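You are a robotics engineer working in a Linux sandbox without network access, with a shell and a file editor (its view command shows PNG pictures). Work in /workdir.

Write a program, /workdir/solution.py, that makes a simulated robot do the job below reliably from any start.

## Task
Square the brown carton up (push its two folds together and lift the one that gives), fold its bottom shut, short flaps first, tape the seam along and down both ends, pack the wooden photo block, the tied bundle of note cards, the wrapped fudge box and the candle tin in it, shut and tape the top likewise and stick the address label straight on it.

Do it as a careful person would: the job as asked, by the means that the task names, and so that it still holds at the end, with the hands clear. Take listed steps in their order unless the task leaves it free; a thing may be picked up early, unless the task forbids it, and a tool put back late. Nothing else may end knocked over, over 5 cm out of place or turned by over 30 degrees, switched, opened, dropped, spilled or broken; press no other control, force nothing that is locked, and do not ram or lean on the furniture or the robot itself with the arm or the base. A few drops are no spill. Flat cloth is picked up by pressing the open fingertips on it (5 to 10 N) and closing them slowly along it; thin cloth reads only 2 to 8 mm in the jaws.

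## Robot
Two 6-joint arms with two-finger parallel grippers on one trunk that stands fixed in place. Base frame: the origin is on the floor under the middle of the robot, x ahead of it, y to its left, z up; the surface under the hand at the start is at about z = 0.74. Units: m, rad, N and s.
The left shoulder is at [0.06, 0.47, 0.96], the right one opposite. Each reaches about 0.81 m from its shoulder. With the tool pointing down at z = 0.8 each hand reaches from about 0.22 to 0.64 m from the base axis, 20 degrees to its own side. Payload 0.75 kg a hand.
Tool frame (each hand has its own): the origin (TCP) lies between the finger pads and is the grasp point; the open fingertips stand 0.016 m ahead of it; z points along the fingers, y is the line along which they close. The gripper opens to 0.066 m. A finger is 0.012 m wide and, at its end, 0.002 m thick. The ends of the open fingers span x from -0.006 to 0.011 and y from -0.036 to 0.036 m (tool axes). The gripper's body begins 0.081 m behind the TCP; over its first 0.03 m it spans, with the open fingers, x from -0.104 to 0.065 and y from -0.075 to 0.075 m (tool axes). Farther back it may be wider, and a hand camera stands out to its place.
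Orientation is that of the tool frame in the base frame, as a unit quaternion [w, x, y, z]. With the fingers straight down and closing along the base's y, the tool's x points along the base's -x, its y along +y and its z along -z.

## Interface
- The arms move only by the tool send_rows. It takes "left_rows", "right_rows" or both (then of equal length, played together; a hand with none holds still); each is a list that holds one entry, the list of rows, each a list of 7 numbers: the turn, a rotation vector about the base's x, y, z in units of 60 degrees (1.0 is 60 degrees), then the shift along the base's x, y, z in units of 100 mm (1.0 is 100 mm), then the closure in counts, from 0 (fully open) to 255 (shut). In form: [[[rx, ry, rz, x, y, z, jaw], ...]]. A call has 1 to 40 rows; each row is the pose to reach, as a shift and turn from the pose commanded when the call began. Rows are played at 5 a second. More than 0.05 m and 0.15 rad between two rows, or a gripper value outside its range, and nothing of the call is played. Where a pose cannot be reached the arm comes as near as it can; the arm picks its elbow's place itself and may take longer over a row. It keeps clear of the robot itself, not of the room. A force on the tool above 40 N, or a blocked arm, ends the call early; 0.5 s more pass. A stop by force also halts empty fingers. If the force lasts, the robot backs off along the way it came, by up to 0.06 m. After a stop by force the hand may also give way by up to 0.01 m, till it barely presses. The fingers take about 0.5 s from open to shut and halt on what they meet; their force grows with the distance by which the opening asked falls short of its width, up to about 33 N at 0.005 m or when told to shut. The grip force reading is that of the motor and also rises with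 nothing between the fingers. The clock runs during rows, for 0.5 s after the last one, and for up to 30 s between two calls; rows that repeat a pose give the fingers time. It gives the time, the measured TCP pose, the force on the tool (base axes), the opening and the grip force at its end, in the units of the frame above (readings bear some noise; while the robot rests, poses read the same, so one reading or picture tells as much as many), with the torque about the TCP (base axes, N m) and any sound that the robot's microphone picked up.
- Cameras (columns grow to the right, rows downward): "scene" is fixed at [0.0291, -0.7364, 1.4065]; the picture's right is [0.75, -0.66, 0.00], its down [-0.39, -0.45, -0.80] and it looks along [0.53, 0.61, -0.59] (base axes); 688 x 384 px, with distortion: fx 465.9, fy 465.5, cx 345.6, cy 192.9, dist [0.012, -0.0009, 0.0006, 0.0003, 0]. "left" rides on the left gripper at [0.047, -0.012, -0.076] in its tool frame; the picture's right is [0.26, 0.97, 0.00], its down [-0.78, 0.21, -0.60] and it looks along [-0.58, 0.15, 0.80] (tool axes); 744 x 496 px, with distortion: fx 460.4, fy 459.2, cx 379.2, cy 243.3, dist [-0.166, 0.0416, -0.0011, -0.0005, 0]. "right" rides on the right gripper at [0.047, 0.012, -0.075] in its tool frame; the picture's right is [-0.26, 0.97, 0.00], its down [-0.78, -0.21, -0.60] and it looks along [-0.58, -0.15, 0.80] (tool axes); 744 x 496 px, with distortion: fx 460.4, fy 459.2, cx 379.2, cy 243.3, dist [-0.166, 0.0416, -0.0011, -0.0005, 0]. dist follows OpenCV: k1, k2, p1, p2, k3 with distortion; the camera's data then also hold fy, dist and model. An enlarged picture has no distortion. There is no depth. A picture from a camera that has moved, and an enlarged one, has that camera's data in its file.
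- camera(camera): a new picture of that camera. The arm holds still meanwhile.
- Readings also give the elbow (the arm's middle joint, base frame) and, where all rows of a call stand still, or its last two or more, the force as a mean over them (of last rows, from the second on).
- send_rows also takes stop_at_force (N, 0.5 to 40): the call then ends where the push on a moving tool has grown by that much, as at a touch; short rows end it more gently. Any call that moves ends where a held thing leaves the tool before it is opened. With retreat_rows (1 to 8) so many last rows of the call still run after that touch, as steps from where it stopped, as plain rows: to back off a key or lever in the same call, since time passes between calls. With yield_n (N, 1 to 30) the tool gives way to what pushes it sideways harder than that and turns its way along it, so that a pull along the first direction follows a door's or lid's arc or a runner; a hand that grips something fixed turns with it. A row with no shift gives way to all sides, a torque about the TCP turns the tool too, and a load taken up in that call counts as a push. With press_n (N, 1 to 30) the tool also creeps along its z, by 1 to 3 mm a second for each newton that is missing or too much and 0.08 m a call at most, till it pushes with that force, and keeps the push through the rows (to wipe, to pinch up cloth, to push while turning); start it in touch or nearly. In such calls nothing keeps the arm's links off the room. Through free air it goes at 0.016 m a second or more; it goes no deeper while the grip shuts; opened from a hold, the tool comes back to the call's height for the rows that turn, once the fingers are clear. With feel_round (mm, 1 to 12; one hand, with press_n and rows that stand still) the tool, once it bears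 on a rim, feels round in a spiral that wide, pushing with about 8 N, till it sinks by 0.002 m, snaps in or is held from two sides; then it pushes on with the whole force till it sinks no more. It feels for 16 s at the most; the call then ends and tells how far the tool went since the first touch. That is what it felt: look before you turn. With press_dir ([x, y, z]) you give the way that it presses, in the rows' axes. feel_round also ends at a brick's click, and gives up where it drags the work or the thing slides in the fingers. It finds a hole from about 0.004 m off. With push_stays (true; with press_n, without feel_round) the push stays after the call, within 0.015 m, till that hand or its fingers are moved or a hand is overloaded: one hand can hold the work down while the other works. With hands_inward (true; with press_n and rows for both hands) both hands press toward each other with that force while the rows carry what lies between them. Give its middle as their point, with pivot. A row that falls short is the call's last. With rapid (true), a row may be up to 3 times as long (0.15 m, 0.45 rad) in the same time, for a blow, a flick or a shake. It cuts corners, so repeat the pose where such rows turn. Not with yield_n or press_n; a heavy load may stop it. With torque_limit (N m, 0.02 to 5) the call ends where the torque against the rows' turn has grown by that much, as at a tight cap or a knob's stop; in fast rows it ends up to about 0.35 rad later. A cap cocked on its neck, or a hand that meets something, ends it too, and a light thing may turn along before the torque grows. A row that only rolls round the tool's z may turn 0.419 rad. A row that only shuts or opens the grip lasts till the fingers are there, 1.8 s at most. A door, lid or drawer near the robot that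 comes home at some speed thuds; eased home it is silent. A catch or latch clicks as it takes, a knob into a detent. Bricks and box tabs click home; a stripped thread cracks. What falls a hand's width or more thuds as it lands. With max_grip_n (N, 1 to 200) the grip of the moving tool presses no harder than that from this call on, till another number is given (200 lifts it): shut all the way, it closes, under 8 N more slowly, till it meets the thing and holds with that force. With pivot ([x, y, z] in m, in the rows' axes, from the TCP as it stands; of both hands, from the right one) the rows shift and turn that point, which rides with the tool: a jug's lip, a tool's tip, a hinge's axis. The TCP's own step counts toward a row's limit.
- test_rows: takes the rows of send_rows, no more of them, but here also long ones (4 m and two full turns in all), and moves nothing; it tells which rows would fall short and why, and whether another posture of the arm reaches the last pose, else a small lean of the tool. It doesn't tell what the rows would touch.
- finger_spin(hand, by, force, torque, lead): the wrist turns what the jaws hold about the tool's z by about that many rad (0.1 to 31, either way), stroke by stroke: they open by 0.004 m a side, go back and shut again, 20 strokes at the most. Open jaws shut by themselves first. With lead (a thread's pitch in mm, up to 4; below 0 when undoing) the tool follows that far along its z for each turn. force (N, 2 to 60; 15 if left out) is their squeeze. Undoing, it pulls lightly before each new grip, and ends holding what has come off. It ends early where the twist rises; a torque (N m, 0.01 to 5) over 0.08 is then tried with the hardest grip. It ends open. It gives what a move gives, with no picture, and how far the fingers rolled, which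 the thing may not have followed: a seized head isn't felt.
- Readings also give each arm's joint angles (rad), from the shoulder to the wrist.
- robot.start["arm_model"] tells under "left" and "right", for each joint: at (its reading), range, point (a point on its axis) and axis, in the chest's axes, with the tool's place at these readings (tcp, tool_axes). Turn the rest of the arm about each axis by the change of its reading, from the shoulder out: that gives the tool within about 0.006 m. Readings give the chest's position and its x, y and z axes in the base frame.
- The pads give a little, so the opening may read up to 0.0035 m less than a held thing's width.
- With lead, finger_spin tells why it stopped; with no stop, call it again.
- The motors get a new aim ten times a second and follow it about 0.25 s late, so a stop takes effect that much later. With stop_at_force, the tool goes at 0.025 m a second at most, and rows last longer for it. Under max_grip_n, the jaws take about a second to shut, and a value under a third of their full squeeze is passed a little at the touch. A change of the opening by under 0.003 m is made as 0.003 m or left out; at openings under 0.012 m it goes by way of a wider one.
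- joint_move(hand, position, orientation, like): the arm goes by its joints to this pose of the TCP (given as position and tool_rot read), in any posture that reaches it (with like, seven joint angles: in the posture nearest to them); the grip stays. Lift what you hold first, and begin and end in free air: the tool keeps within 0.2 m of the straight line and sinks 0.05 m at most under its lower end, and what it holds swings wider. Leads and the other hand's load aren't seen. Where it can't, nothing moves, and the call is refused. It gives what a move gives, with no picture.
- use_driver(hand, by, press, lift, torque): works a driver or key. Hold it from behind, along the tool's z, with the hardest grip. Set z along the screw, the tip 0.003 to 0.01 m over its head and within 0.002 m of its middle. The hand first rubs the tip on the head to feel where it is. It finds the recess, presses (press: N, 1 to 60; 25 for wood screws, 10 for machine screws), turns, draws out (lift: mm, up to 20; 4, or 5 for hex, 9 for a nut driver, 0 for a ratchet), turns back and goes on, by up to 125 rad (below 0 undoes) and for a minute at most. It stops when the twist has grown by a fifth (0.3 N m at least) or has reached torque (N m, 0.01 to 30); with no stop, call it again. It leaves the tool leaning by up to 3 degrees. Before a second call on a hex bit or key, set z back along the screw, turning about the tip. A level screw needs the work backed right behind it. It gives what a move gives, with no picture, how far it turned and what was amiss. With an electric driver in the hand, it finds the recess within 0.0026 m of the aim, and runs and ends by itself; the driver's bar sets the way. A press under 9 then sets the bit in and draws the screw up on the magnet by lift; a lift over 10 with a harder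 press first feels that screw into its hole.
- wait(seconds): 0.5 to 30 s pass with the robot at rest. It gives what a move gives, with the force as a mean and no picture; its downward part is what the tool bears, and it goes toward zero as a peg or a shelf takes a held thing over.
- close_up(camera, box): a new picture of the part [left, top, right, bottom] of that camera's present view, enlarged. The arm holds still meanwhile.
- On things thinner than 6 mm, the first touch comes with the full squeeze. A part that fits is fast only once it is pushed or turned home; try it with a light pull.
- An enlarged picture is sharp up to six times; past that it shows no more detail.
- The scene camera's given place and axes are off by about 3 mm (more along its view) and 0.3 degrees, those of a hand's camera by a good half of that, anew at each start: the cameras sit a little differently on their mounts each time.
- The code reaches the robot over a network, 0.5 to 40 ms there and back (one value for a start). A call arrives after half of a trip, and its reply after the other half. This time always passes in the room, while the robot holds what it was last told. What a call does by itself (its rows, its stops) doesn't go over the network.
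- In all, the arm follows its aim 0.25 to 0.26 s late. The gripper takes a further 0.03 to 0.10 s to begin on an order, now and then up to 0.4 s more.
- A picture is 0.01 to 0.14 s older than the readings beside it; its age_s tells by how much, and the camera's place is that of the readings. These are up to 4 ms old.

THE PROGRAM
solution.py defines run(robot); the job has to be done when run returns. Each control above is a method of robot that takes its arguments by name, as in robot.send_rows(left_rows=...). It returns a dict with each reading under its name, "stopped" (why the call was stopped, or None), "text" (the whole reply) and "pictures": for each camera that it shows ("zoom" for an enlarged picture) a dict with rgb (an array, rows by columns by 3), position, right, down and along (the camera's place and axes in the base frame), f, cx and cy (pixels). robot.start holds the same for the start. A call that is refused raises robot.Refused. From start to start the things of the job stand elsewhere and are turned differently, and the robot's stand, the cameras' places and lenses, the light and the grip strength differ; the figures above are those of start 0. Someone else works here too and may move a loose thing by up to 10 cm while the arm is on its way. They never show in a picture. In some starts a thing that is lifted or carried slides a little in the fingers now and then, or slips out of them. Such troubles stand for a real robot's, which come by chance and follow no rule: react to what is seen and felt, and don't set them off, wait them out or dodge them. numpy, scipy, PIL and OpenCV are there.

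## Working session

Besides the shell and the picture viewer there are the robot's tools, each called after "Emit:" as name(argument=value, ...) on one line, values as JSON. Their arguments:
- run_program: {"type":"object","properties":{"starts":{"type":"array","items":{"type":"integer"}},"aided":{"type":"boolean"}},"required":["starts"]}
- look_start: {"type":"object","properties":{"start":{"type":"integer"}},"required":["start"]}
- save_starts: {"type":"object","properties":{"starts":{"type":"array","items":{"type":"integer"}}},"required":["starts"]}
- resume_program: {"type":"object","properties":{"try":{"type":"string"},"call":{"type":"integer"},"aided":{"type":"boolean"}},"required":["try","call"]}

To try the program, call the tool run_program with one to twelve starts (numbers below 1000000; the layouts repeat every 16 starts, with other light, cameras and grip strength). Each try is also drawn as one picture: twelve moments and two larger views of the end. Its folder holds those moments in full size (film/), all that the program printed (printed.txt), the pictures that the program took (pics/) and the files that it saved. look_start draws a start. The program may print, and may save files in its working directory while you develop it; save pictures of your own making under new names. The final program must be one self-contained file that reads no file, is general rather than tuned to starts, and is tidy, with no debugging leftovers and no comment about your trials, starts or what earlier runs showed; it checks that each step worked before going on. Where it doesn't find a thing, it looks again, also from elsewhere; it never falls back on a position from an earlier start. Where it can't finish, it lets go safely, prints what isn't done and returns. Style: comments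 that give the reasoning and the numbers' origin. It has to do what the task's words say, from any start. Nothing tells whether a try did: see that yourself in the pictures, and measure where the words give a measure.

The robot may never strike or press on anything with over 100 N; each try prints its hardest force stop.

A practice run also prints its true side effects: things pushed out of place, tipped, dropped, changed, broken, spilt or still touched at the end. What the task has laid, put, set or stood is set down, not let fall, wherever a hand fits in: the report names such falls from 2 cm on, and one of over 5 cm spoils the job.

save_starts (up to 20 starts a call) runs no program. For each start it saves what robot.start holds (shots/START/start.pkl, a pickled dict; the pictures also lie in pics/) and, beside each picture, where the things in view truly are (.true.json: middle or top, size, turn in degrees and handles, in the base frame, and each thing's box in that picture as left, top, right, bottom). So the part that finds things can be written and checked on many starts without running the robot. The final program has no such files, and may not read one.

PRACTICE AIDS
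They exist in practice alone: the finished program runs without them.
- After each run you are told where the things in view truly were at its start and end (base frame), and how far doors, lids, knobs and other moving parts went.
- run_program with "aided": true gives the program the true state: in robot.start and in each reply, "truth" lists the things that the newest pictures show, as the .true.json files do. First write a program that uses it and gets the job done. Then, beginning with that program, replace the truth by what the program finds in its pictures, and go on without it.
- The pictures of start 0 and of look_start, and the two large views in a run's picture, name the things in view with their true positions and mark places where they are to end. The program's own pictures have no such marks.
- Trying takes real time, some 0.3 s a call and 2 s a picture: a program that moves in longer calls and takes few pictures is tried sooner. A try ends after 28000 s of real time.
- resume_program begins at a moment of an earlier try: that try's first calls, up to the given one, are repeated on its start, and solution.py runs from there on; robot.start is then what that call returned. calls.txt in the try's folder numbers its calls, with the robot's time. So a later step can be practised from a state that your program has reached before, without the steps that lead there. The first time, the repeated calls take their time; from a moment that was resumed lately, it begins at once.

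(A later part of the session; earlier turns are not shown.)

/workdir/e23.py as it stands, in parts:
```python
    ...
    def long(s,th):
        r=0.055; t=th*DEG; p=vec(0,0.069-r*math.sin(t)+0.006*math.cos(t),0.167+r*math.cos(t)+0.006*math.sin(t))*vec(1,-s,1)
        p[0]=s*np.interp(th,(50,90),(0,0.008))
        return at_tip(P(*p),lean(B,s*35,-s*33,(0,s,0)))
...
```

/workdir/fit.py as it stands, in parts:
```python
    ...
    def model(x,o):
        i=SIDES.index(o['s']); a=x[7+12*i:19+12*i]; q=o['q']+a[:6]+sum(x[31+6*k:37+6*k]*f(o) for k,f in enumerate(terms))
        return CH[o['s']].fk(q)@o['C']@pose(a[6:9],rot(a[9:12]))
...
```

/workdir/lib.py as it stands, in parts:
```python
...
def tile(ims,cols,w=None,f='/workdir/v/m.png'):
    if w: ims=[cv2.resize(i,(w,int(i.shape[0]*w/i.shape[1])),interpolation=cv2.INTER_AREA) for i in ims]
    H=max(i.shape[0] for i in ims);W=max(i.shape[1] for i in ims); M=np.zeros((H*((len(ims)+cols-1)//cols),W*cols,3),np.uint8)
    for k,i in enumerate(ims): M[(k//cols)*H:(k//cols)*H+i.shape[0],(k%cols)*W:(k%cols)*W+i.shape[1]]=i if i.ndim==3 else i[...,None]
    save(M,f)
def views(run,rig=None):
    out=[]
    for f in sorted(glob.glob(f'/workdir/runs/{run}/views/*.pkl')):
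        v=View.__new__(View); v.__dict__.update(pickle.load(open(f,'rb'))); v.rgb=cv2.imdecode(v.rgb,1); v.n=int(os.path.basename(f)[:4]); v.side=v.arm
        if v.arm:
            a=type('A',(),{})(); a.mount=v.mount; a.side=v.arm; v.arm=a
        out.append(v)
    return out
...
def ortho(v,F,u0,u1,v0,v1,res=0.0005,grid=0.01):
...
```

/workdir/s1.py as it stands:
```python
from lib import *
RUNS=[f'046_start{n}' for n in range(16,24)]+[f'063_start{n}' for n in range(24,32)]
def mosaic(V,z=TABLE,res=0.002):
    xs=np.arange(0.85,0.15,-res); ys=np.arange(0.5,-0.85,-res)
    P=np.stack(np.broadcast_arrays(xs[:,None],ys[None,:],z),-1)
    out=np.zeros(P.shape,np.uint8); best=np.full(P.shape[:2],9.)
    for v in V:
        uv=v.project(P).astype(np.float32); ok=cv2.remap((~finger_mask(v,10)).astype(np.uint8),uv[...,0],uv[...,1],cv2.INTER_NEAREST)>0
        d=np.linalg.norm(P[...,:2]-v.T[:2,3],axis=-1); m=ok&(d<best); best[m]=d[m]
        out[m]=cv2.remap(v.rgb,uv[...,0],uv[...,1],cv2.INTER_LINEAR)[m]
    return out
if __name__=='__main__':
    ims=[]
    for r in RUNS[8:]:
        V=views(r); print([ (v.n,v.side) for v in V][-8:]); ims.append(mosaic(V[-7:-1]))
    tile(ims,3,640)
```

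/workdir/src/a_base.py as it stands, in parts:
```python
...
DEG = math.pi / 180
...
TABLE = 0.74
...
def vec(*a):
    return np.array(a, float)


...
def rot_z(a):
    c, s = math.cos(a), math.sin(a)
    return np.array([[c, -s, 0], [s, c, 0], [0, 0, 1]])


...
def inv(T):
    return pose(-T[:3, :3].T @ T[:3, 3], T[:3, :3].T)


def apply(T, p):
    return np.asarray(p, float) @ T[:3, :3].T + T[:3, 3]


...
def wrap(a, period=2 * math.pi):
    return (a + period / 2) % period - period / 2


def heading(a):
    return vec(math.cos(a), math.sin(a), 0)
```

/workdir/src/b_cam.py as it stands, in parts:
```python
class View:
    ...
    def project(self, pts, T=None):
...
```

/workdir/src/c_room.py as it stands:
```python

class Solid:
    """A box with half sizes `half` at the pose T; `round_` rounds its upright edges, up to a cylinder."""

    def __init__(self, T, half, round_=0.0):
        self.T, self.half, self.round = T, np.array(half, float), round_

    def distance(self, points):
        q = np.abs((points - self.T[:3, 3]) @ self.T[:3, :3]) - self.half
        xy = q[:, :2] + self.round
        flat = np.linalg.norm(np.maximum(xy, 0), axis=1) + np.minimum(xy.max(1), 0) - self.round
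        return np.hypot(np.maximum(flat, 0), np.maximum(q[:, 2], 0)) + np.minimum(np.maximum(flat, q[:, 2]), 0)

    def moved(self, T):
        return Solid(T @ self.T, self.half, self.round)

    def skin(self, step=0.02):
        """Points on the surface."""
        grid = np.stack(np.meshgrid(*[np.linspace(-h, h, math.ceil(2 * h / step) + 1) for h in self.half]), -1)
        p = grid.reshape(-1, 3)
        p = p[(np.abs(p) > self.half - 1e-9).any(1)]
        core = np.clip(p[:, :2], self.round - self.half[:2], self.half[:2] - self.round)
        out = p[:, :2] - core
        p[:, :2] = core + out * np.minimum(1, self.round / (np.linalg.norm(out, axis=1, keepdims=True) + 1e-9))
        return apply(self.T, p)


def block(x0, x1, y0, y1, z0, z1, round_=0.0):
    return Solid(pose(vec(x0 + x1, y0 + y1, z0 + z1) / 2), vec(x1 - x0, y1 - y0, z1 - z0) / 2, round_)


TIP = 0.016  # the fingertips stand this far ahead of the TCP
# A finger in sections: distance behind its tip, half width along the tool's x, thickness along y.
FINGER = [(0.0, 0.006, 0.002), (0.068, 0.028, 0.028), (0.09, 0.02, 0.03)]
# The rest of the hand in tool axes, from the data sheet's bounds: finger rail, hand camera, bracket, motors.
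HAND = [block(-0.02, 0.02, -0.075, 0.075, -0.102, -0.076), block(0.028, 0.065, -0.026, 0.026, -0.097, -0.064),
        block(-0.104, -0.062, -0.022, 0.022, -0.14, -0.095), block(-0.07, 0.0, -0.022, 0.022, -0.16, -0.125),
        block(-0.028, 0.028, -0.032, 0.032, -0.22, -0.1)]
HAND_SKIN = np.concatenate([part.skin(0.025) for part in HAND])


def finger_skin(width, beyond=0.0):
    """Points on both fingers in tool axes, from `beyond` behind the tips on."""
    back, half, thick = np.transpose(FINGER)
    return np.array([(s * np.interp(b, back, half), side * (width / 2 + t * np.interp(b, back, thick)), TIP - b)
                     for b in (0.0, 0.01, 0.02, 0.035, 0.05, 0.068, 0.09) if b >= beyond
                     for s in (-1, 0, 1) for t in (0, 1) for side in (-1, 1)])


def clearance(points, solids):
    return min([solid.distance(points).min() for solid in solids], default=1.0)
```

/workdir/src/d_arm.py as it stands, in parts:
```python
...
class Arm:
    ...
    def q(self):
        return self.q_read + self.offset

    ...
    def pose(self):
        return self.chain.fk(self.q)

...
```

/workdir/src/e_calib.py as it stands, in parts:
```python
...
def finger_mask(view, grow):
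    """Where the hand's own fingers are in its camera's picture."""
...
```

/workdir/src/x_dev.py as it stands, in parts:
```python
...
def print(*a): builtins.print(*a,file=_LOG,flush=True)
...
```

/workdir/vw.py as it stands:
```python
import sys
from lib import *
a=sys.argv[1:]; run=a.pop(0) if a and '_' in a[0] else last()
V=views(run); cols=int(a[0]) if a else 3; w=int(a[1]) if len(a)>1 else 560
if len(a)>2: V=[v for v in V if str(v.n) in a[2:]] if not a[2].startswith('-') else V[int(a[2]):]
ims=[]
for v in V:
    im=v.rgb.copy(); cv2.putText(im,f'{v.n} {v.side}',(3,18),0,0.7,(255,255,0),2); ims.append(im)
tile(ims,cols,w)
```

View /workdir/v/m.png

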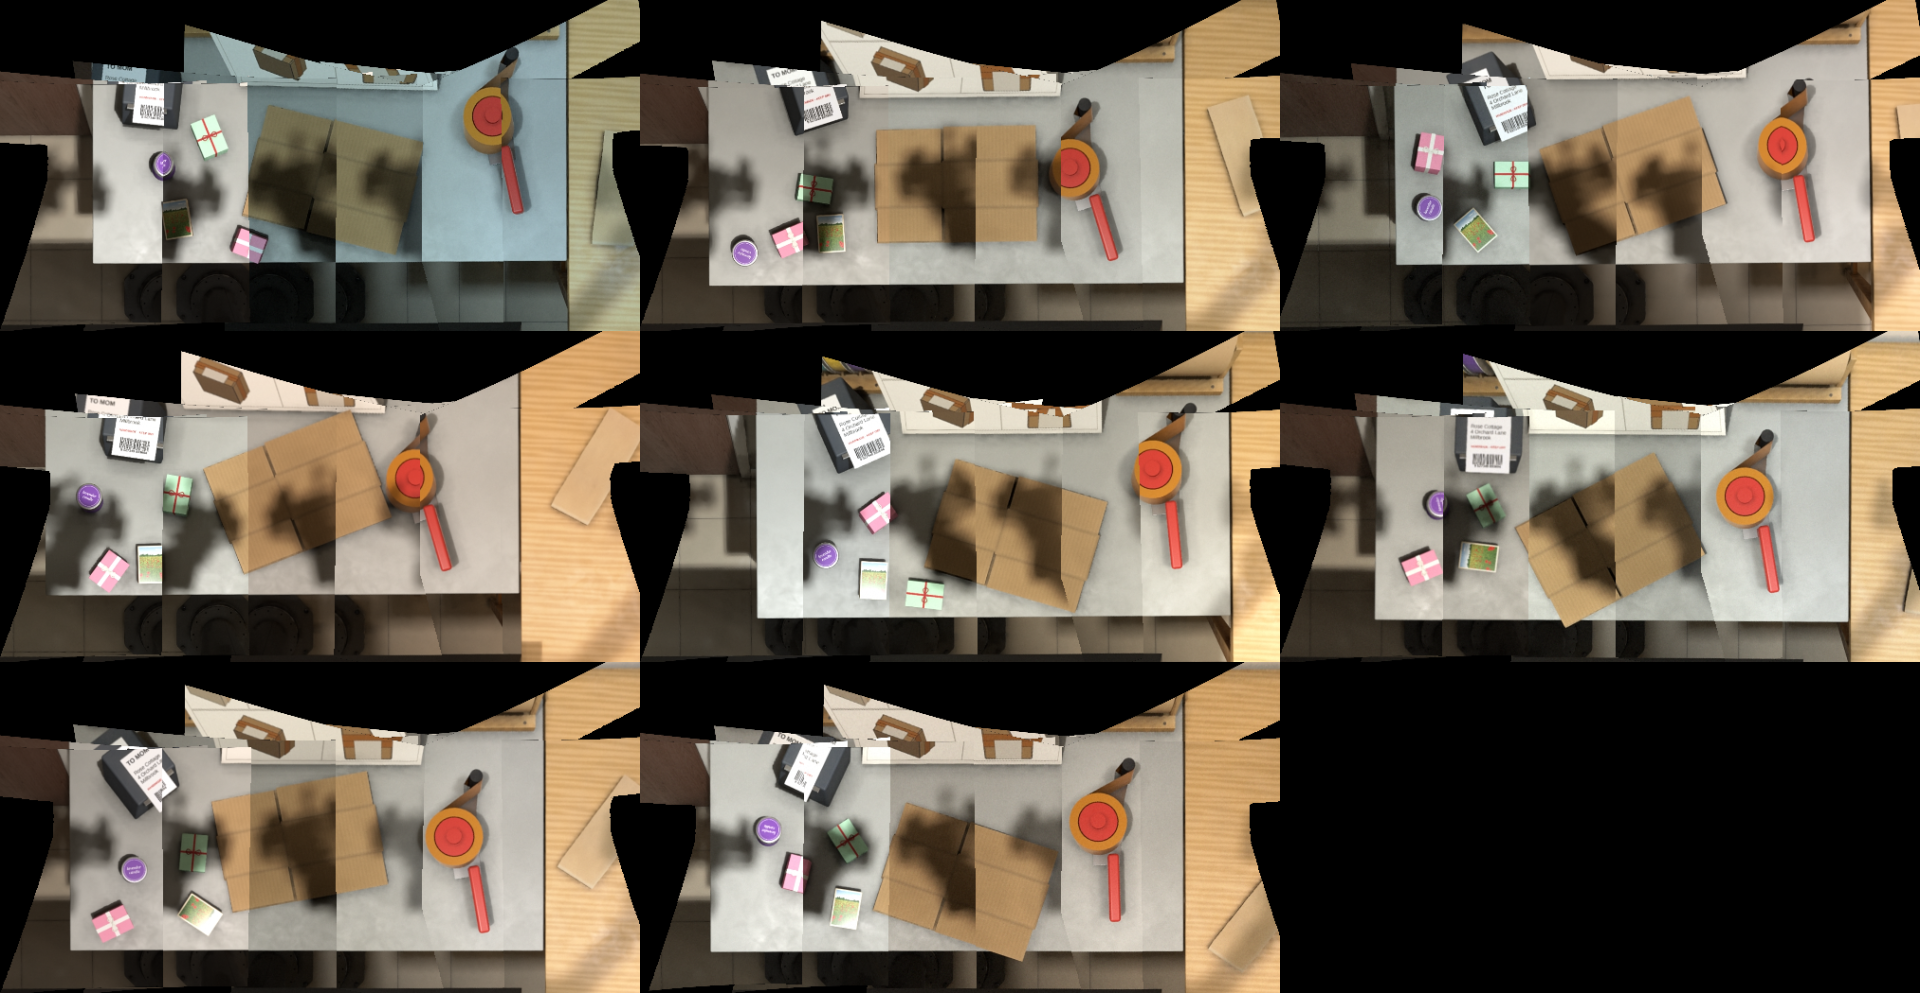

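```bash
cd /workdir; cat > s2.py <<'E'
from s1 import *
def alltruth(V):
    T={}
    for v in V: T.update(v.truth)
    return T
def frame(t): return pose(t['centre'],rot_z(t['yaw']*DEG))
def samp(v,P):
    uv=v.project(P).astype(np.float32)[None]; ok=cv2.remap((~finger_mask(v,10)).astype(np.uint8) if v.arm else np.ones((v.h,v.w),np.uint8),uv[...,0],uv[...,1],cv2.INTER_NEAREST)[0]>0
    return cv2.remap(cv2.GaussianBlur(v.rgb,(0,0),1),uv[...,0],uv[...,1],cv2.INTER_LINEAR)[0][ok].astype(float)
def chroma(c): l=np.log(c+4); return np.c_[l[:,0]-l[:,1],l[:,2]-l[:,1]]
if __name__=='__main__':
  rng=np.random.default_rng(0)
  for r in RUNS[::2]:
    V=views(r); T=alltruth(V); print(r)
    for v in V[-9:]:
        P=np.c_[rng.uniform(0.31,0.6,3000),rng.uniform(-0.58,0.14,3000),np.full(3000,TABLE)]; c=samp(v,P)
        if len(c)<100: continue
        ch=chroma(c); w=np.median(ch,0)
        # mode
        H,a,b=np.histogram2d(*ch.T,bins=60,range=[(-.6,.6)]*2); H=cv2.GaussianBlur(H,(0,0),1); i,j=np.unravel_index(H.argmax(),H.shape); w=vec(a[i],b[j])+.01
        out=f' {v.n} {str(v.side)[:1]} mode {np.round(w,2)} lum {np.percentile(c[:,1],[10,50,90]).round()}'
        for k in ('brown carton','wooden photo block','tied bundle of note cards','wrapped fudge box','candle tin'):
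            if k not in T: continue
            t=T[k]; s=np.array(t['size'])/2; c=samp(v,apply(frame(t),np.c_[rng.uniform(-.65,.65,(200,2))*s[:2],np.full(200,s[2])]))
            if len(c)>150: out+=f' | {k.split()[-1]} {np.round(np.median(chroma(c),0),2)}'
        print(out)
E
python3 s2.py
```

```text
046_start16
 34 N mode [ 0.01 -0.03] lum [119. 140. 168.]
 35 N mode [ 0.01 -0.03] lum [ 52. 141. 189.]
 37 l mode [ 0.03 -0.05] lum [ 49. 139. 204.] | box [0.26 0.04]
 39 l mode [ 0.03 -0.05] lum [ 83. 148. 216.] | block [-0.02 -0.69] | cards [-0.12 -0.13] | box [0.47 0.04]
 42 r mode [ 0.01 -0.05] lum [ 38. 114. 173.] | carton [ 0.24 -0.36] | box [0.23 0.05] | tin [0.29 0.48]
 44 r mode [ 0.01 -0.05] lum [ 52. 140. 184.]
 47 r mode [ 0.01 -0.05] lum [140. 166. 193.] | carton [ 0.21 -0.35]
 49 r mode [ 0.01 -0.05] lum [130. 165. 194.]
 51 N mode [ 0.01 -0.03] lum [ 57. 152. 194.] | carton [ 0.21 -0.33] | block [-0.03 -0.72] | cards [-0.03 -0.11] | box [0.22 0.06] | tin [0.33 0.52]
046_start18
 34 N mode [ 0.17 -0.33] lum [132. 144. 148.]
 35 N mode [ 0.17 -0.33] lum [136. 142. 166.]
 37 l mode [ 0.21 -0.35] lum [143. 155. 185.] | carton [ 0.2  -0.36] | box [0.13 0.03] | tin [0.32 0.51]
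 39 l mode [ 0.21 -0.35] lum [ 86. 148. 180.] | carton [ 0.2  -0.36] | block [-0.02 -0.21] | cards [-0.14 -0.18] | box [ 0.46 -0.04]
 42 r mode [ 0.21 -0.37] lum [ 42. 131. 163.] | carton [ 0.26 -0.44] | cards [-0.11 -0.17] | tin [0.41 0.6 ]
 44 r mode [ 0.01 -0.07] lum [ 67. 133. 176.]
 47 r mode [ 0.21 -0.37] lum [113. 136. 187.] | carton [ 0.21 -0.38]
 49 r mode [ 0.01 -0.07] lum [ 65. 136. 189.]
 51 N mode [-0.03 -0.03] lum [143. 158. 197.] | carton [ 0.17 -0.33] | block [-0.08 -0.71] | cards [-0.06 -0.11] | box [0.17 0.06] | tin [0.28 0.51]
046_start20
 34 N mode [ 0.23 -0.35] lum [129. 137. 173.] | carton [ 0.22 -0.36]
 35 N mode [ 0.03 -0.05] lum [120. 141. 174.] | carton [ 0.22 -0.36] | cards [-0.09 -0.14]
 37 l mode [-0.05 -0.03] lum [183. 221. 230.] | block [-0.11 -0.58] | tin [0.17 0.38]
 39 l mode [-0.05 -0.03] lum [139. 197. 223.] | block [-0.09 -0.71] | box [0.15 0.1 ] | tin [0.26 0.53]
 42 r mode [ 0.03 -0.07] lum [ 36. 119. 155.] | carton [ 0.23 -0.39] | cards [-0.12 -0.16]
 44 r mode [ 0.03 -0.07] lum [ 48. 132. 162.] | carton [ 0.23 -0.38]
 47 r mode [ 0.03 -0.07] lum [140. 156. 199.] | carton [ 0.22 -0.38]
 49 r mode [ 0.23 -0.37] lum [126. 137. 191.]
 51 N mode [ 0.03 -0.05] lum [100. 159. 194.] | carton [ 0.22 -0.35] | block [ 0.03 -0.22] | cards [ 0.04 -0.08] | box [0.19 0.06] | tin [ 0.04 -0.04]
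046_start22
 34 N mode [ 0.07 -0.09] lum [ 12.  92. 176.]
 35 N mode [ 0.25 -0.29] lum [ 8. 20. 49.] | cards [ 0.27 -0.29]
 37 l mode [ 0.01 -0.07] lum [109. 171. 181.] | cards [-0.12 -0.13] | box [0.26 0.05] | tin [0.33 0.5 ]
 39 l mode [ 0.01 -0.07] lum [106. 171. 213.] | carton [ 0.21 -0.36] | cards [-0.1 -0.1] | box [0.38 0.03] | tin [0.36 0.55]
 42 r mode [-0.07 -0.01] lum [ 46. 145. 180.] | carton [ 0.13 -0.32] | block [-0.12 -0.54] | cards [-0.24 -0.15] | box [0.21 0.1 ] | tin [0.32 0.64]
 44 r mode [-0.07 -0.01] lum [ 51. 134. 163.] | carton [ 0.15 -0.33] | cards [-0.22 -0.11] | tin [0.25 0.55]
 47 r mode [ 0.13 -0.31] lum [136. 151. 189.] | carton [ 0.13 -0.32] | cards [-0.19 -0.11]
 49 r mode [ 0.13 -0.31] lum [133. 147. 195.]
 51 N mode [ 0.07 -0.07] lum [ 11.  28. 193.] | carton [ 0.24 -0.26] | block [ 0.13 -0.62] | cards [ 0.25 -0.3 ] | box [ 0.08 -0.06] | tin [ 0.23 -0.26]
063_start24
 34 N mode [ 0.19 -0.33] lum [  7. 155. 194.]
 35 N mode [ 0.19 -0.33] lum [  8. 155. 181.] | carton [ 0.18 -0.32]
 37 l mode [ 0.21 -0.33] lum [155. 172. 213.] | cards [-0.06 -0.05] | tin [0.35 0.54]
 39 l mode [ 0.21 -0.33] lum [ 89. 158. 201.] | carton [ 0.21 -0.34] | block [ 0.02 -0.69] | cards [-0.1 -0.1] | tin [0.37 0.57]
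 42 r mode [-0.15  0.01] lum [ 28.  98. 132.] | carton [ 0.1  -0.36] | cards [-0.29 -0.09] | box [0.1  0.12] | tin [0.2  0.61]
 44 r mode [-0.15  0.01] lum [ 60. 116. 141.] | cards [-0.28 -0.09]
 47 r mode [ 0.05 -0.29] lum [120. 134. 183.] | carton [ 0.05 -0.3 ]
 49 r mode [-0.15  0.01] lum [ 72. 124. 164.]
 51 N mode [-0.01 -0.03] lum [ 10. 163. 208.] | carton [ 0.18 -0.31] | block [-0.05 -0.7 ] | cards [-0.   -0.09] | box [0.1  0.05] | tin [0.29 0.49]
063_start26
 34 N mode [ 0.01 -0.03] lum [19. 23. 82.]
 35 N mode [ 0.01 -0.03] lum [ 45.  84. 146.]
 37 l mode [-0.03 -0.05] lum [ 82. 156. 209.] | cards [-0.19 -0.13] | box [0.27 0.07] | tin [0.27 0.51]
 39 l mode [-0.03 -0.05] lum [106. 152. 191.] | carton [ 0.17 -0.35] | block [-0.06 -0.48] | cards [-0.17 -0.13] | box [0.34 0.07] | tin [0.37 0.53]
 42 r mode [ 0.03 -0.07] lum [ 35. 133. 169.] | carton [ 0.26 -0.39] | box [0.34 0.06]
 44 r mode [ 0.03 -0.05] lum [ 57. 148. 185.] | cards [-0.13 -0.15]
 47 r mode [ 0.03 -0.05] lum [136. 153. 200.] | carton [ 0.22 -0.36]
 49 r mode [ 0.23 -0.37] lum [ 86. 149. 190.]
 51 N mode [ 0.01 -0.03] lum [ 11.  94. 176.] | carton [ 0.01 -0.04] | block [-0.04 -0.75] | cards [ 0.01 -0.03] | box [0.2  0.04] | tin [0.34 0.52]
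063_start28
 34 N mode [ 0.07 -0.09] lum [143. 174. 184.]
 35 N mode [ 0.07 -0.09] lum [140. 149. 176.]
 37 l mode [-0.01 -0.03] lum [101. 202. 210.] | box [0.16 0.07]
 39 l mode [-0.01 -0.03] lum [ 78. 169. 202.] | carton [ 0.18 -0.33] | block [-0.02 -0.13] | box [0.31 0.13] | tin [0.31 0.55]
 42 r mode [ 0.01 -0.07] lum [ 43. 144. 188.] | carton [ 0.21 -0.38] | cards [-0.1  -0.12]
 44 r mode [ 0.01 -0.07] lum [ 57. 146. 176.] | carton [ 0.21 -0.38]
 47 r mode [ 0.01 -0.07] lum [127. 144. 175.] | carton [ 0.21 -0.38]
 49 r mode [ 0.01 -0.07] lum [135. 166. 202.]
 51 N mode [ 0.07 -0.07] lum [143. 165. 193.] | carton [ 0.27 -0.38] | block [ 0.05 -0.75] | cards [ 0.06 -0.13] | box [0.18 0.01] | tin [0.39 0.48]
063_start30
 34 N mode [ 0.03 -0.07] lum [131. 139. 172.]
 35 N mode [ 0.23 -0.37] lum [128. 135. 158.]
 37 l mode [ 0.23 -0.35] lum [137. 143. 168.] | carton [ 0.24 -0.36] | box [0.35 0.07] | tin [0.38 0.54]
 39 l mode [ 0.23 -0.35] lum [ 78. 157. 186.] | block [ 0.   -0.22] | cards [-0.13 -0.26]
 42 r mode [ 0.23 -0.39] lum [ 39. 111. 142.] | carton [ 0.26 -0.42]
 44 r mode [ 0.01 -0.07] lum [ 89. 141. 178.]
 47 r mode [ 0.21 -0.37] lum [114. 144. 194.] | carton [ 0.22 -0.38]
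 49 r mode [ 0.03 -0.05] lum [ 72. 144. 190.]
 51 N mode [ 0.23 -0.37] lum [138. 148. 184.] | carton [ 0.23 -0.37] | block [ 0.   -0.75] | cards [-0.02 -0.15] | box [0.2  0.01] | tin [0.33 0.47]
```

```bash
cd /workdir; python3 vw.py 063_start25 3 640 37 39 42 44 47 51
```

```text
(no output)
```

View /workdir/v/m.png

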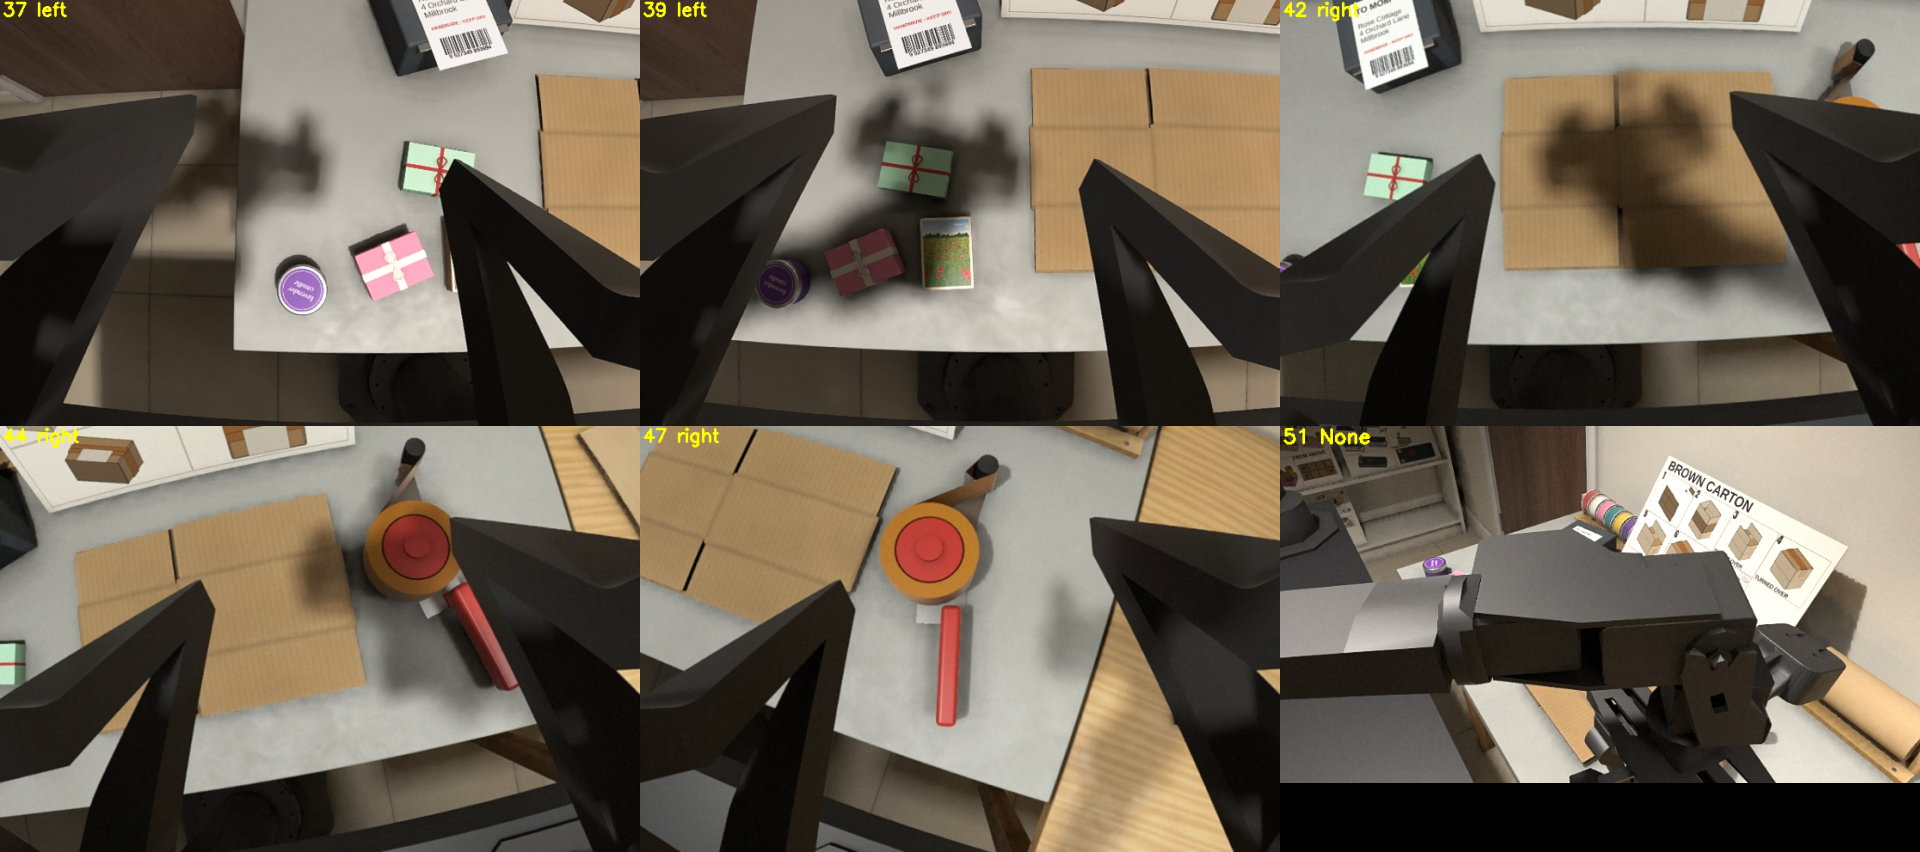

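```bash
cd /workdir; cat > s3.py <<'E'
from s2 import *
ims=[]
for r,ns in (('063_start25',(44,47)),('063_start30',(47,49))):
    V=views(r); T=alltruth(V); g=T['red tape gun']; print(g)
    F=frame(g)@pose((0.1455,-0.0475,0))
    for v in V:
        if v.n in ns: ims.append(ortho(v,F@pose((0,0,0.025)),-0.32,0.04,-0.04,0.13,0.0004))
for r,ns in (('063_start25',(39,42)),):
    V=views(r); T=alltruth(V); g=T['address label']; print(g,T.get('label feeder'))
    F=pose(g['centre'],rot_z((g['yaw']+90)*DEG))
    for v in V:
        if v.n in ns: ims.append(ortho(v,F,-0.12,0.15,-0.085,0.085,0.0004))
tile(ims,2)
E
python3 s3.py
```

```text
{'name': 'red tape gun', 'centre': [0.439, -0.436, 0.769], 'size': [0.307, 0.125, 0.058], 'yaw': 17.0, 'tilt': 0, 'foot_top_z': [0.74, 0.798], 'handles': [[0.354, -0.479, 0.769]]}
{'name': 'red tape gun', 'centre': [0.436, -0.475, 0.769], 'size': [0.307, 0.125, 0.058], 'yaw': 10.0, 'tilt': 0, 'foot_top_z': [0.74, 0.798], 'handles': [[0.347, -0.508, 0.769]]}
{'name': 'address label', 'centre': [0.598, 0.122, 0.815], 'size': [0.076, 0.114, 0.0], 'yaw': -73.0, 'tilt': 0, 'foot_top_z': [0.814, 0.816]} {'name': 'label feeder', 'centre': [0.623, 0.129, 0.777], 'size': [0.12, 0.118, 0.075], 'yaw': -73.0, 'tilt': 0, 'foot_top_z': [0.74, 0.815]}
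```

View /workdir/v/m.png

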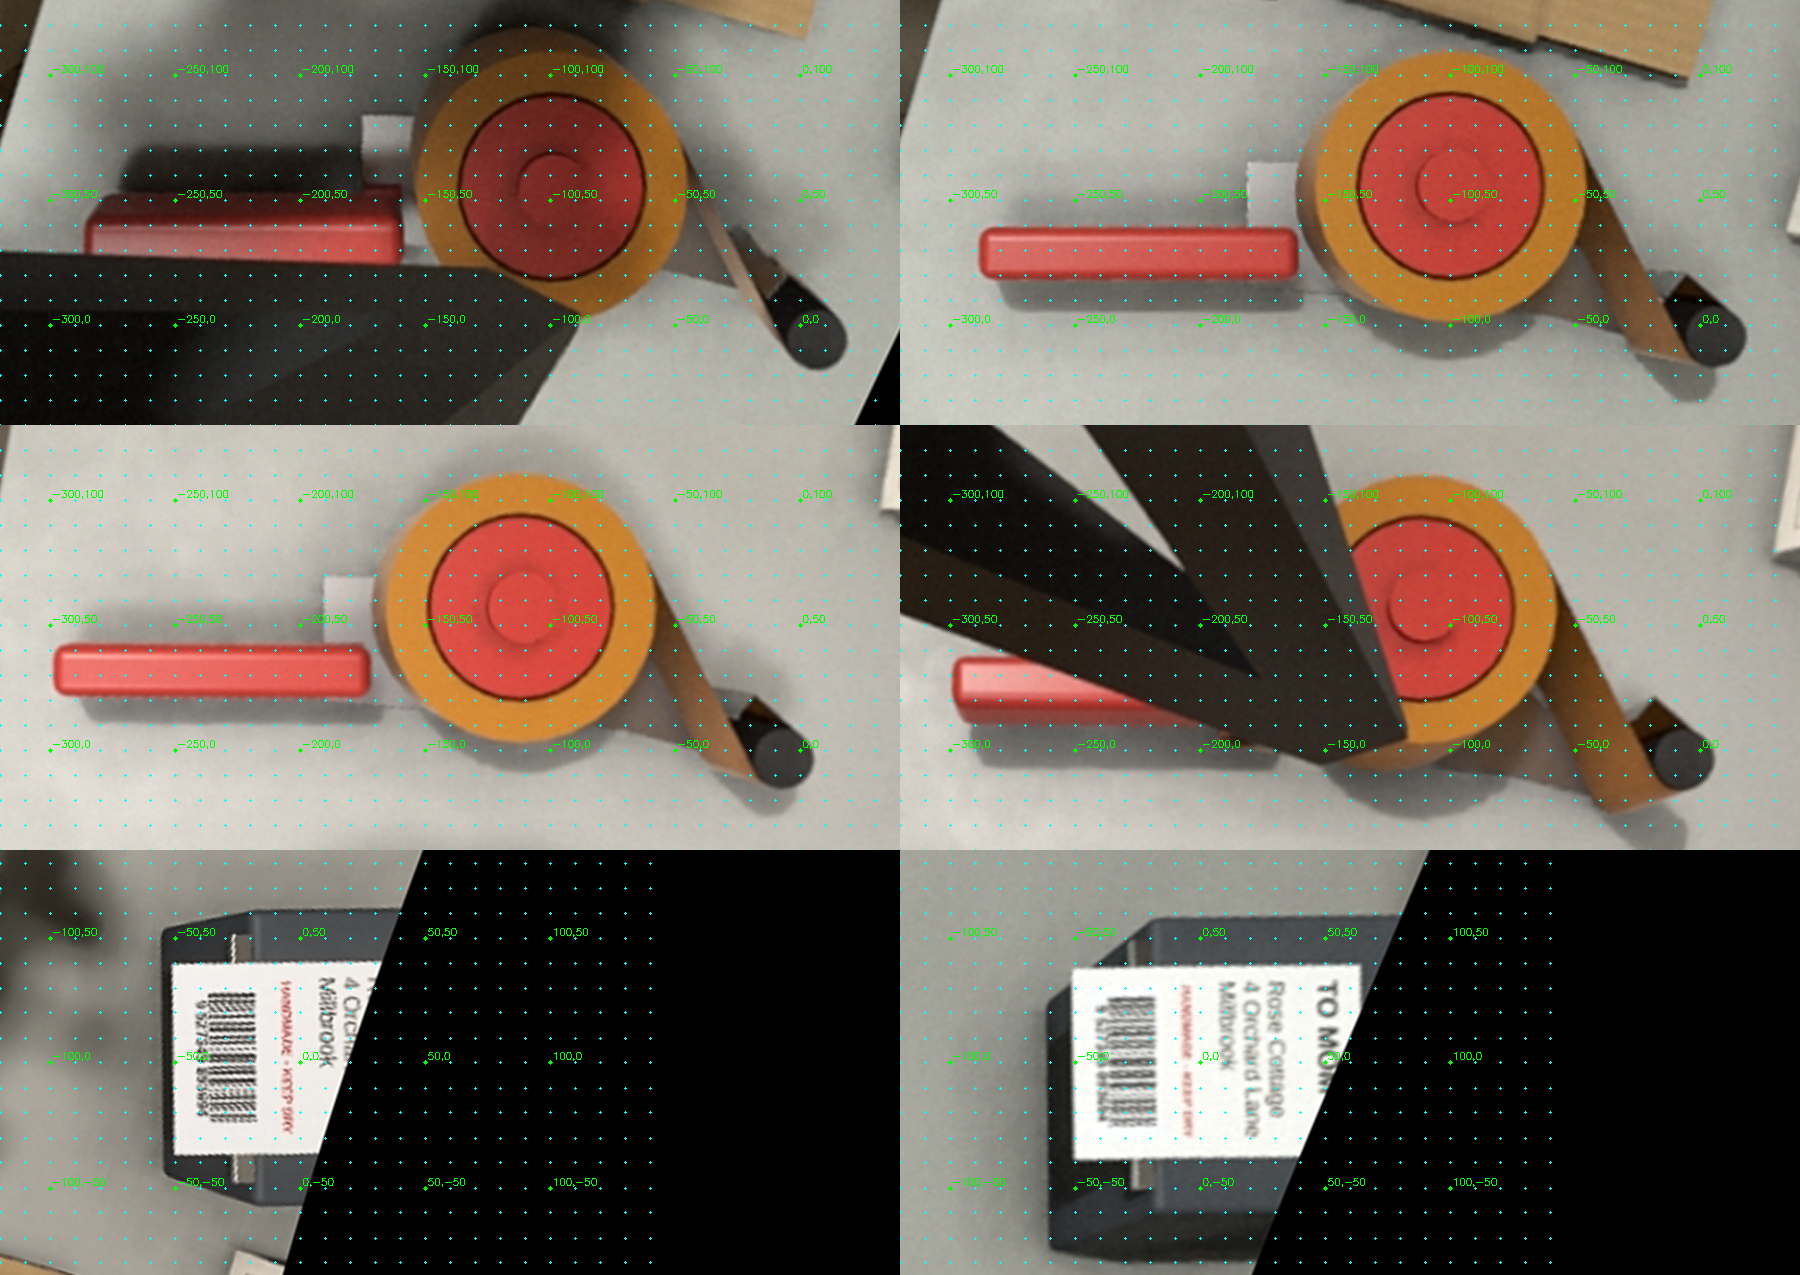

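```bash
cd /workdir; python3 - <<'E'
s=open('src/c_room.py').read()
old=s[s.index('class Solid:'):s.index('    def distance')]
new='''class Solid:
    """A box with half sizes `half` at the pose T; `round_` rounds its upright edges, up to a cylinder."""

    def __init__(self, T, half, round_=0.0, paint=None):
        self.T, self.half, self.round, self.paint = T, np.array(half, float), round_, paint

'''
s=s.replace(old,new)
s=s.replace("return Solid(T @ self.T, self.half, self.round)","return Solid(T @ self.T, self.half, self.round, self.paint)\n\n    def grown(self, by):\n        return Solid(self.T, np.maximum(self.half + by, 1e-4), self.round and self.round + by, self.paint)")
s=s.replace('''        return apply(self.T, p)


def block(x0, x1, y0, y1, z0, z1, round_=0.0):
    return Solid(pose(vec(x0 + x1, y0 + y1, z0 + z1) / 2), vec(x1 - x0, y1 - y0, z1 - z0) / 2, round_)
''','''        return apply(self.T, p)

    def hides(self, eye, points):
        """Which of the points lie behind this solid, seen from `eye`."""
        a, d = apply(inv(self.T), eye), (points - eye) @ self.T[:3, :3] + 1e-12
        t = np.sort([(-self.half - a) / d, (self.half - a) / d], axis=0)
        near, far = t[0].max(1), np.minimum(t[1].min(1), 1)
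        hit = (near < far) & (far > 0)
        if self.round:
            hit &= self.distance(eye + (points - eye) * ((near + far) / 2)[:, None]) < 0
        return hit

    def edges(self, eye, step):
        """The edges that face `eye`, cut into pieces: both ends of each piece, in own axes."""
        e, h = apply(inv(self.T), eye), self.half
        lines = []
        if self.round:
            a = np.linspace(0, 2 * math.pi, max(12, round(2 * math.pi * h[0] / step)) + 1)
            rim = np.c_[np.cos(a), np.sin(a), 0 * a] * h[0]
            for s in (-1, 1):
                ends = rim + Z * s * h[2]
                lines += [(p, q) for p, q in zip(ends, ends[1:]) if s * e[2] > h[2] or (e - p)[:2] @ p[:2] > 0]
                side = h[0] * heading(math.atan2(e[1], e[0]) + s * math.acos(min(1, h[0] / math.hypot(e[0], e[1]))))
                lines.append((side - Z * h[2], side + Z * h[2]))
        else:
            for k, s, t in itertools.product(range(3), (-1, 1), (-1, 1)):
                i, j = (k + 1) % 3, (k + 2) % 3
                if h[k] > 0.004 and (s * e[i] > h[i] or t * e[j] > h[j]):
                    lines.append(np.roll([(-1, s, t), (1, s, t)], k, axis=1) * h)
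        cuts = [np.linspace(p, q, max(1, round(np.linalg.norm(q - p) / step)) + 1) for p, q in lines]
        return np.concatenate([np.stack([c[:-1], c[1:]], 1) for c in cuts] or [np.zeros((0, 2, 3))])


def block(x0, x1, y0, y1, z0, z1, paint=None):
    return Solid(pose(vec(x0 + x1, y0 + y1, z0 + z1) / 2), vec(x1 - x0, y1 - y0, z1 - z0) / 2, 0.0, paint)


def drum(x, y, radius, z0, z1, paint=None):
    return Solid(pose(vec(x, y, (z0 + z1) / 2)), (radius, radius, (z1 - z0) / 2), radius, paint)


def put(parts, T):
    return [part.moved(T) for part in parts]


def on_table(x, y, yaw, z=0.0):
    return pose((x, y, TABLE + z), rot_z(yaw))
''')
open('src/c_room.py','w').write(s)
E
cat > src/f_sight.py <<'E'


# Colours as steps from the table's grey in the plane (log R/G, log B/G), where light and shadow look alike:
# the step's direction and spread in degrees, and the lengths at which it begins to count, counts fully, is too long.
PAINTS = {"card": (-57, 14, 0.10, 0.22, 0.8), "mint": (-147, 28, 0.03, 0.10, 0.5), "pink": (15, 25, 0.06, 0.16, 0.7),
          "purple": (62, 20, 0.08, 0.30, 1.6), "photo": (-96, 16, 0.08, 0.30, 2.0), "red": (-4, 16, 0.25, 0.60, 2.5),
          "orange": (-66, 16, 0.55, 0.85, 2.5)}


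def sample(image, uv, fill=0.0):
    """The image's values at the pixels uv."""
    flat = np.clip(uv, -9, 9999).astype(np.float32).reshape(-1, 2)
    rows = np.resize(flat, (-(-len(flat) // 1000), 1000, 2))  # remap takes no side over 32767
    out = cv2.remap(image, rows, None, cv2.INTER_LINEAR, borderValue=(fill,) * 3)
    return out.reshape((-1,) + image.shape[2:])[:len(flat)].reshape(uv.shape[:-1] + image.shape[2:])


class Picture:
    """A view made ready for searching. `grey` is the table's colour in that camera, `hidden_by` what is in the way."""

    def __init__(self, view, grey=(0, 0), hidden_by=()):
        self.view, self.eye, self.hidden_by = view, view.T[:3, 3], list(hidden_by)
        self.image = cv2.GaussianBlur(view.rgb.astype(np.float32), (0, 0), 0.8)
        free = ~finger_mask(view, 8) if view.arm else np.ones((view.h, view.w), bool)
        self.free = cv2.erode(free.astype(np.float32), np.ones((5, 5)), borderValue=0)
        log = np.log(cv2.GaussianBlur(self.image, (0, 0), 1.0) + 4)
        self.light = log[..., 1] - np.median(log[..., 1][free])
        self.chroma = log[..., ::2] - log[..., 1:2] - np.float32(grey)
        self.paints = {}

    def paint(self, name):
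        """How much each pixel looks like that paint, 0 to 1."""
        if name not in self.paints:
            length = np.linalg.norm(self.chroma, axis=2)
            if name == "white":
                like = np.clip((self.light + 0.5) / 0.5, 0, 1) * np.clip((0.2 - length) / 0.08, 0, 1)
            elif name == "dark":
                like = np.clip((-0.35 - self.light) / 0.4, 0, 1) * np.clip((self.chroma[..., 1] + 0.1) / 0.12, 0, 1)
            else:
                way, spread, some, full, most = PAINTS[name]
                off = wrap(np.arctan2(self.chroma[..., 1], self.chroma[..., 0]) / DEG - way, 360) / spread
                like = np.exp(-off ** 4 / 2) * np.interp(length, (some, full, most, most * 1.2), (0, 1, 1, 0))
            self.paints[name] = like.astype(np.float32)
        return self.paints[name]

    def pixels(self, points):
        """Where the points show, and whether they do."""
        uv = self.view.project(points)
        seen = (sample(self.free, uv) > 0.99) & ((points - self.eye) @ self.view.T[:3, 2] > 0.03)
        for solid in self.hidden_by:
            seen &= ~solid.hides(self.eye, points.reshape(-1, 3)).reshape(seen.shape)
        return uv, seen

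    def contrast(self, ends, reach):
        """For pieces of line in the picture: their normals, and the edge strength at offsets along these."""
        along = ends[:, 1] - ends[:, 0]
        normal = np.c_[-along[:, 1], along[:, 0]] / (np.linalg.norm(along, axis=1, keepdims=True) + 1e-9)
        offsets = np.arange(-reach - 1, reach + 1.01, 0.5)
        points = ends[:, :1] + along[:, None] * np.linspace(0.1, 0.9, 7)[:, None]
        uv = points[:, :, None] + normal[:, None, None] * offsets[:, None]
        # Averaging along the piece wipes out grain and print. Steps count relative to the brightness, so that
        # they are the same in a shadow; a step in colour counts more, as no shadow makes one.
        rgb = sample(self.image, uv).mean(1)
        step = (rgb[:, 4:] - rgb[:, :-4]) / (rgb[:, 4:] + rgb[:, :-4] + 24) * 2
        grey = step.mean(2)
        strength = np.sqrt(grey ** 2 + 4 * ((step - grey[..., None]) ** 2).sum(2))
        return normal, offsets[2:-2], strength * (sample(self.free, uv[:, 3, 2:-2]) > 0.99)


def table_grey(views):
    """The table's colour in these views of one camera: the commonest nearly grey colour at its level."""
    spots = np.stack(np.meshgrid(np.arange(0.3, 0.6, 0.004), np.arange(-0.6, 0.15, 0.004), [TABLE]), -1).reshape(-1, 3)
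    colours = []
    for view in views:
        picture = Picture(view)
        uv, seen = picture.pixels(spots)
        colours.append(sample(picture.chroma, uv[seen])[sample(picture.light, uv[seen]) > -0.3])
    counts, r, b = np.histogram2d(*np.concatenate(colours).T, bins=(60, 40), range=((-0.3, 0.3), (-0.22, 0.18)))
    i, j = np.unravel_index(cv2.GaussianBlur(counts, (0, 0), 1.5).argmax(), counts.shape)
    return vec(r[i], b[j]) + 0.005


def colour_match(pictures, spots, places):
    """For each place (x, y, yaw): how well the spots, a list of (paint, weight, points), look as they should."""
    c, s = np.cos(places[:, 2:]), np.sin(places[:, 2:])
    score = np.zeros(len(places))
    for paint, weight, p in spots:
        points = np.stack(np.broadcast_arrays(places[:, :1] + c * p[:, 0] - s * p[:, 1],
                                              places[:, 1:2] + s * p[:, 0] + c * p[:, 1], TABLE + p[:, 2]), -1)
        like, count = np.zeros(points.shape[:2]), np.zeros(points.shape[:2])
        for picture in pictures:
            uv, seen = picture.pixels(points)
            like += sample(picture.paint(paint), uv) * seen
            count += seen
        score += weight * like.sum(1) / (count.sum(1) + 0.15 * len(p))  # a place that is barely seen scores little
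    return score


def search(pictures, spots, low, high, step):
    """The place between `low` and `high` with the best colour match, on finer and finer grids; and its score."""
    low, high, step = vec(*low), vec(*high), vec(*step)
    for _ in range(3):
        axes = [np.linspace(a, b, math.ceil((b - a) / d - 1e-6) + 1) for a, b, d in zip(low, high, step)]
        places = np.stack(np.meshgrid(*axes), -1).reshape(-1, 3)
        score = np.concatenate([colour_match(pictures, spots, places[i:i + 3000]) for i in range(0, len(places), 3000)])
        best = places[score.argmax()]
        low, high, step = best - step * (high > low), best + step * (high > low), step / 2.5
    return best, score.max()


class Fit:
    """Fits the edges of model(p), a list of solids, to pictures, starting at the guess p with this spread.

    Gives p, its `doubt` (standard deviations) and `support`, the share of the edges in sight that were found.
    """

    def __init__(self, pictures, model, guess, spread, reach=0.006, step=0.012):
        guess, spread = np.array(guess, float), np.array(spread, float)
        self.p, n = guess.copy(), len(guess)
        widths = np.geomspace(max(reach, 0.0013), 0.0012, 7)
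        for width in np.r_[widths, widths[-1]]:
            variants = [model(self.p)] + [model(self.p + 1e-4 * e) for e in np.eye(n)]
            H, g, self.found, self.part = np.diag(spread ** -2), (guess - self.p) / spread ** 2, [], []
            for picture in pictures:
                J, miss, weight = self.measure(picture, variants, width, step)
                H, g = H + (J.T * weight) @ J, g + (J.T * weight) @ miss
            self.p = self.p + np.linalg.solve(H, g)
        self.doubt = np.sqrt(np.diag(np.linalg.inv(H)))
        self.support = np.sum(self.found) / (len(self.found) + 3)

    def measure(self, picture, variants, width, step):
        """For each piece of edge in sight: how it moves with p, how far off the picture shows it, and its weight."""
        parts = variants[0]
        own = [part.edges(picture.eye, step) / part.half for part in parts]
        index = np.repeat(np.arange(len(parts)), [len(e) for e in own])
        ends = np.array([np.concatenate([apply(q.T, e * q.half) for q, e in zip(v, own)]) for v in variants])
        uv, seen = picture.pixels(ends[0])
        middle = ends[0].mean(1)
        keep = seen.all(1) & (np.linalg.norm(uv[:, 1] - uv[:, 0], axis=1) > 3)
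        for k, part in enumerate(parts):
            keep &= (index == k) | ~part.grown(-0.0005).hides(picture.eye, middle)
        if not keep.any():
            return np.zeros((0, len(variants) - 1)), np.zeros(0), np.zeros(0)
        scale = picture.view.K[0, 0] / np.linalg.norm(middle[keep] - picture.eye, axis=1)  # pixels per m
        sigma = np.maximum(width * scale, 1.2)
        normal, offsets, strength = picture.contrast(uv[keep], math.ceil(min(2.5 * sigma.max(), 60)))
        peak = (strength >= np.roll(strength, 1, 1)) & (strength >= np.roll(strength, -1, 1))
        peak[:, [0, -1]] = False
        merit = peak * strength ** 2 / (strength ** 2 + 0.12 ** 2) * np.exp(-(offsets / sigma[:, None]) ** 2 / 2)
        rows, at = np.arange(len(merit)), np.clip(merit.argmax(1), 1, len(offsets) - 2)
        a, b, c = (strength[rows, at + k] for k in (-1, 0, 1))
        miss = offsets[at] + np.clip(0.25 * (c - a) / np.maximum(2 * b - a - c, 1e-6), -0.25, 0.25)
        moved = picture.view.project(ends[:, keep].mean(2))
        J = ((moved[1:] - moved[0]) * normal).sum(2).T / 1e-4
        self.found += list(merit[rows, at] > 0.25)
        self.part += list(index[keep])
        return J, miss, merit[rows, at] / sigma ** 2
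E
cat > s4.py <<'E'
from s2 import *
def pics(V):
    g={s:table_grey([v for v in V if v.side==s and 36<v.n<51]) for s in ('left','right')}
    return [Picture(v,g[v.side]) for v in V if 36<v.n<51 and v.side],g
if __name__=='__main__':
  ims=[]
  for r,k in (('063_start24',2),('063_start25',1),('063_start28',1),('046_start20',0),('063_start26',4)):
    P,g=pics(views(r)); p=P[k]; print(g)
    f=lambda *n:(np.dstack([p.paint(a) for a in n])*p.free[...,None]*255).astype(np.uint8)
    ims+=[p.view.rgb,f('pink','mint','purple'),f('red','photo','card'),f('orange','white','dark')]
  tile(ims,4,440)
E
python3 s4.py
```

```text
{'left': array([ 0.005, -0.045]), 'right': array([-0.145,  0.015])}
{'left': array([ 0.025, -0.065]), 'right': array([-0.005, -0.055])}
{'left': array([-0.015, -0.035]), 'right': array([ 0.015, -0.075])}
{'left': array([-0.055, -0.025]), 'right': array([ 0.025, -0.075])}
{'left': array([-0.025, -0.045]), 'right': array([ 0.025, -0.055])}
```

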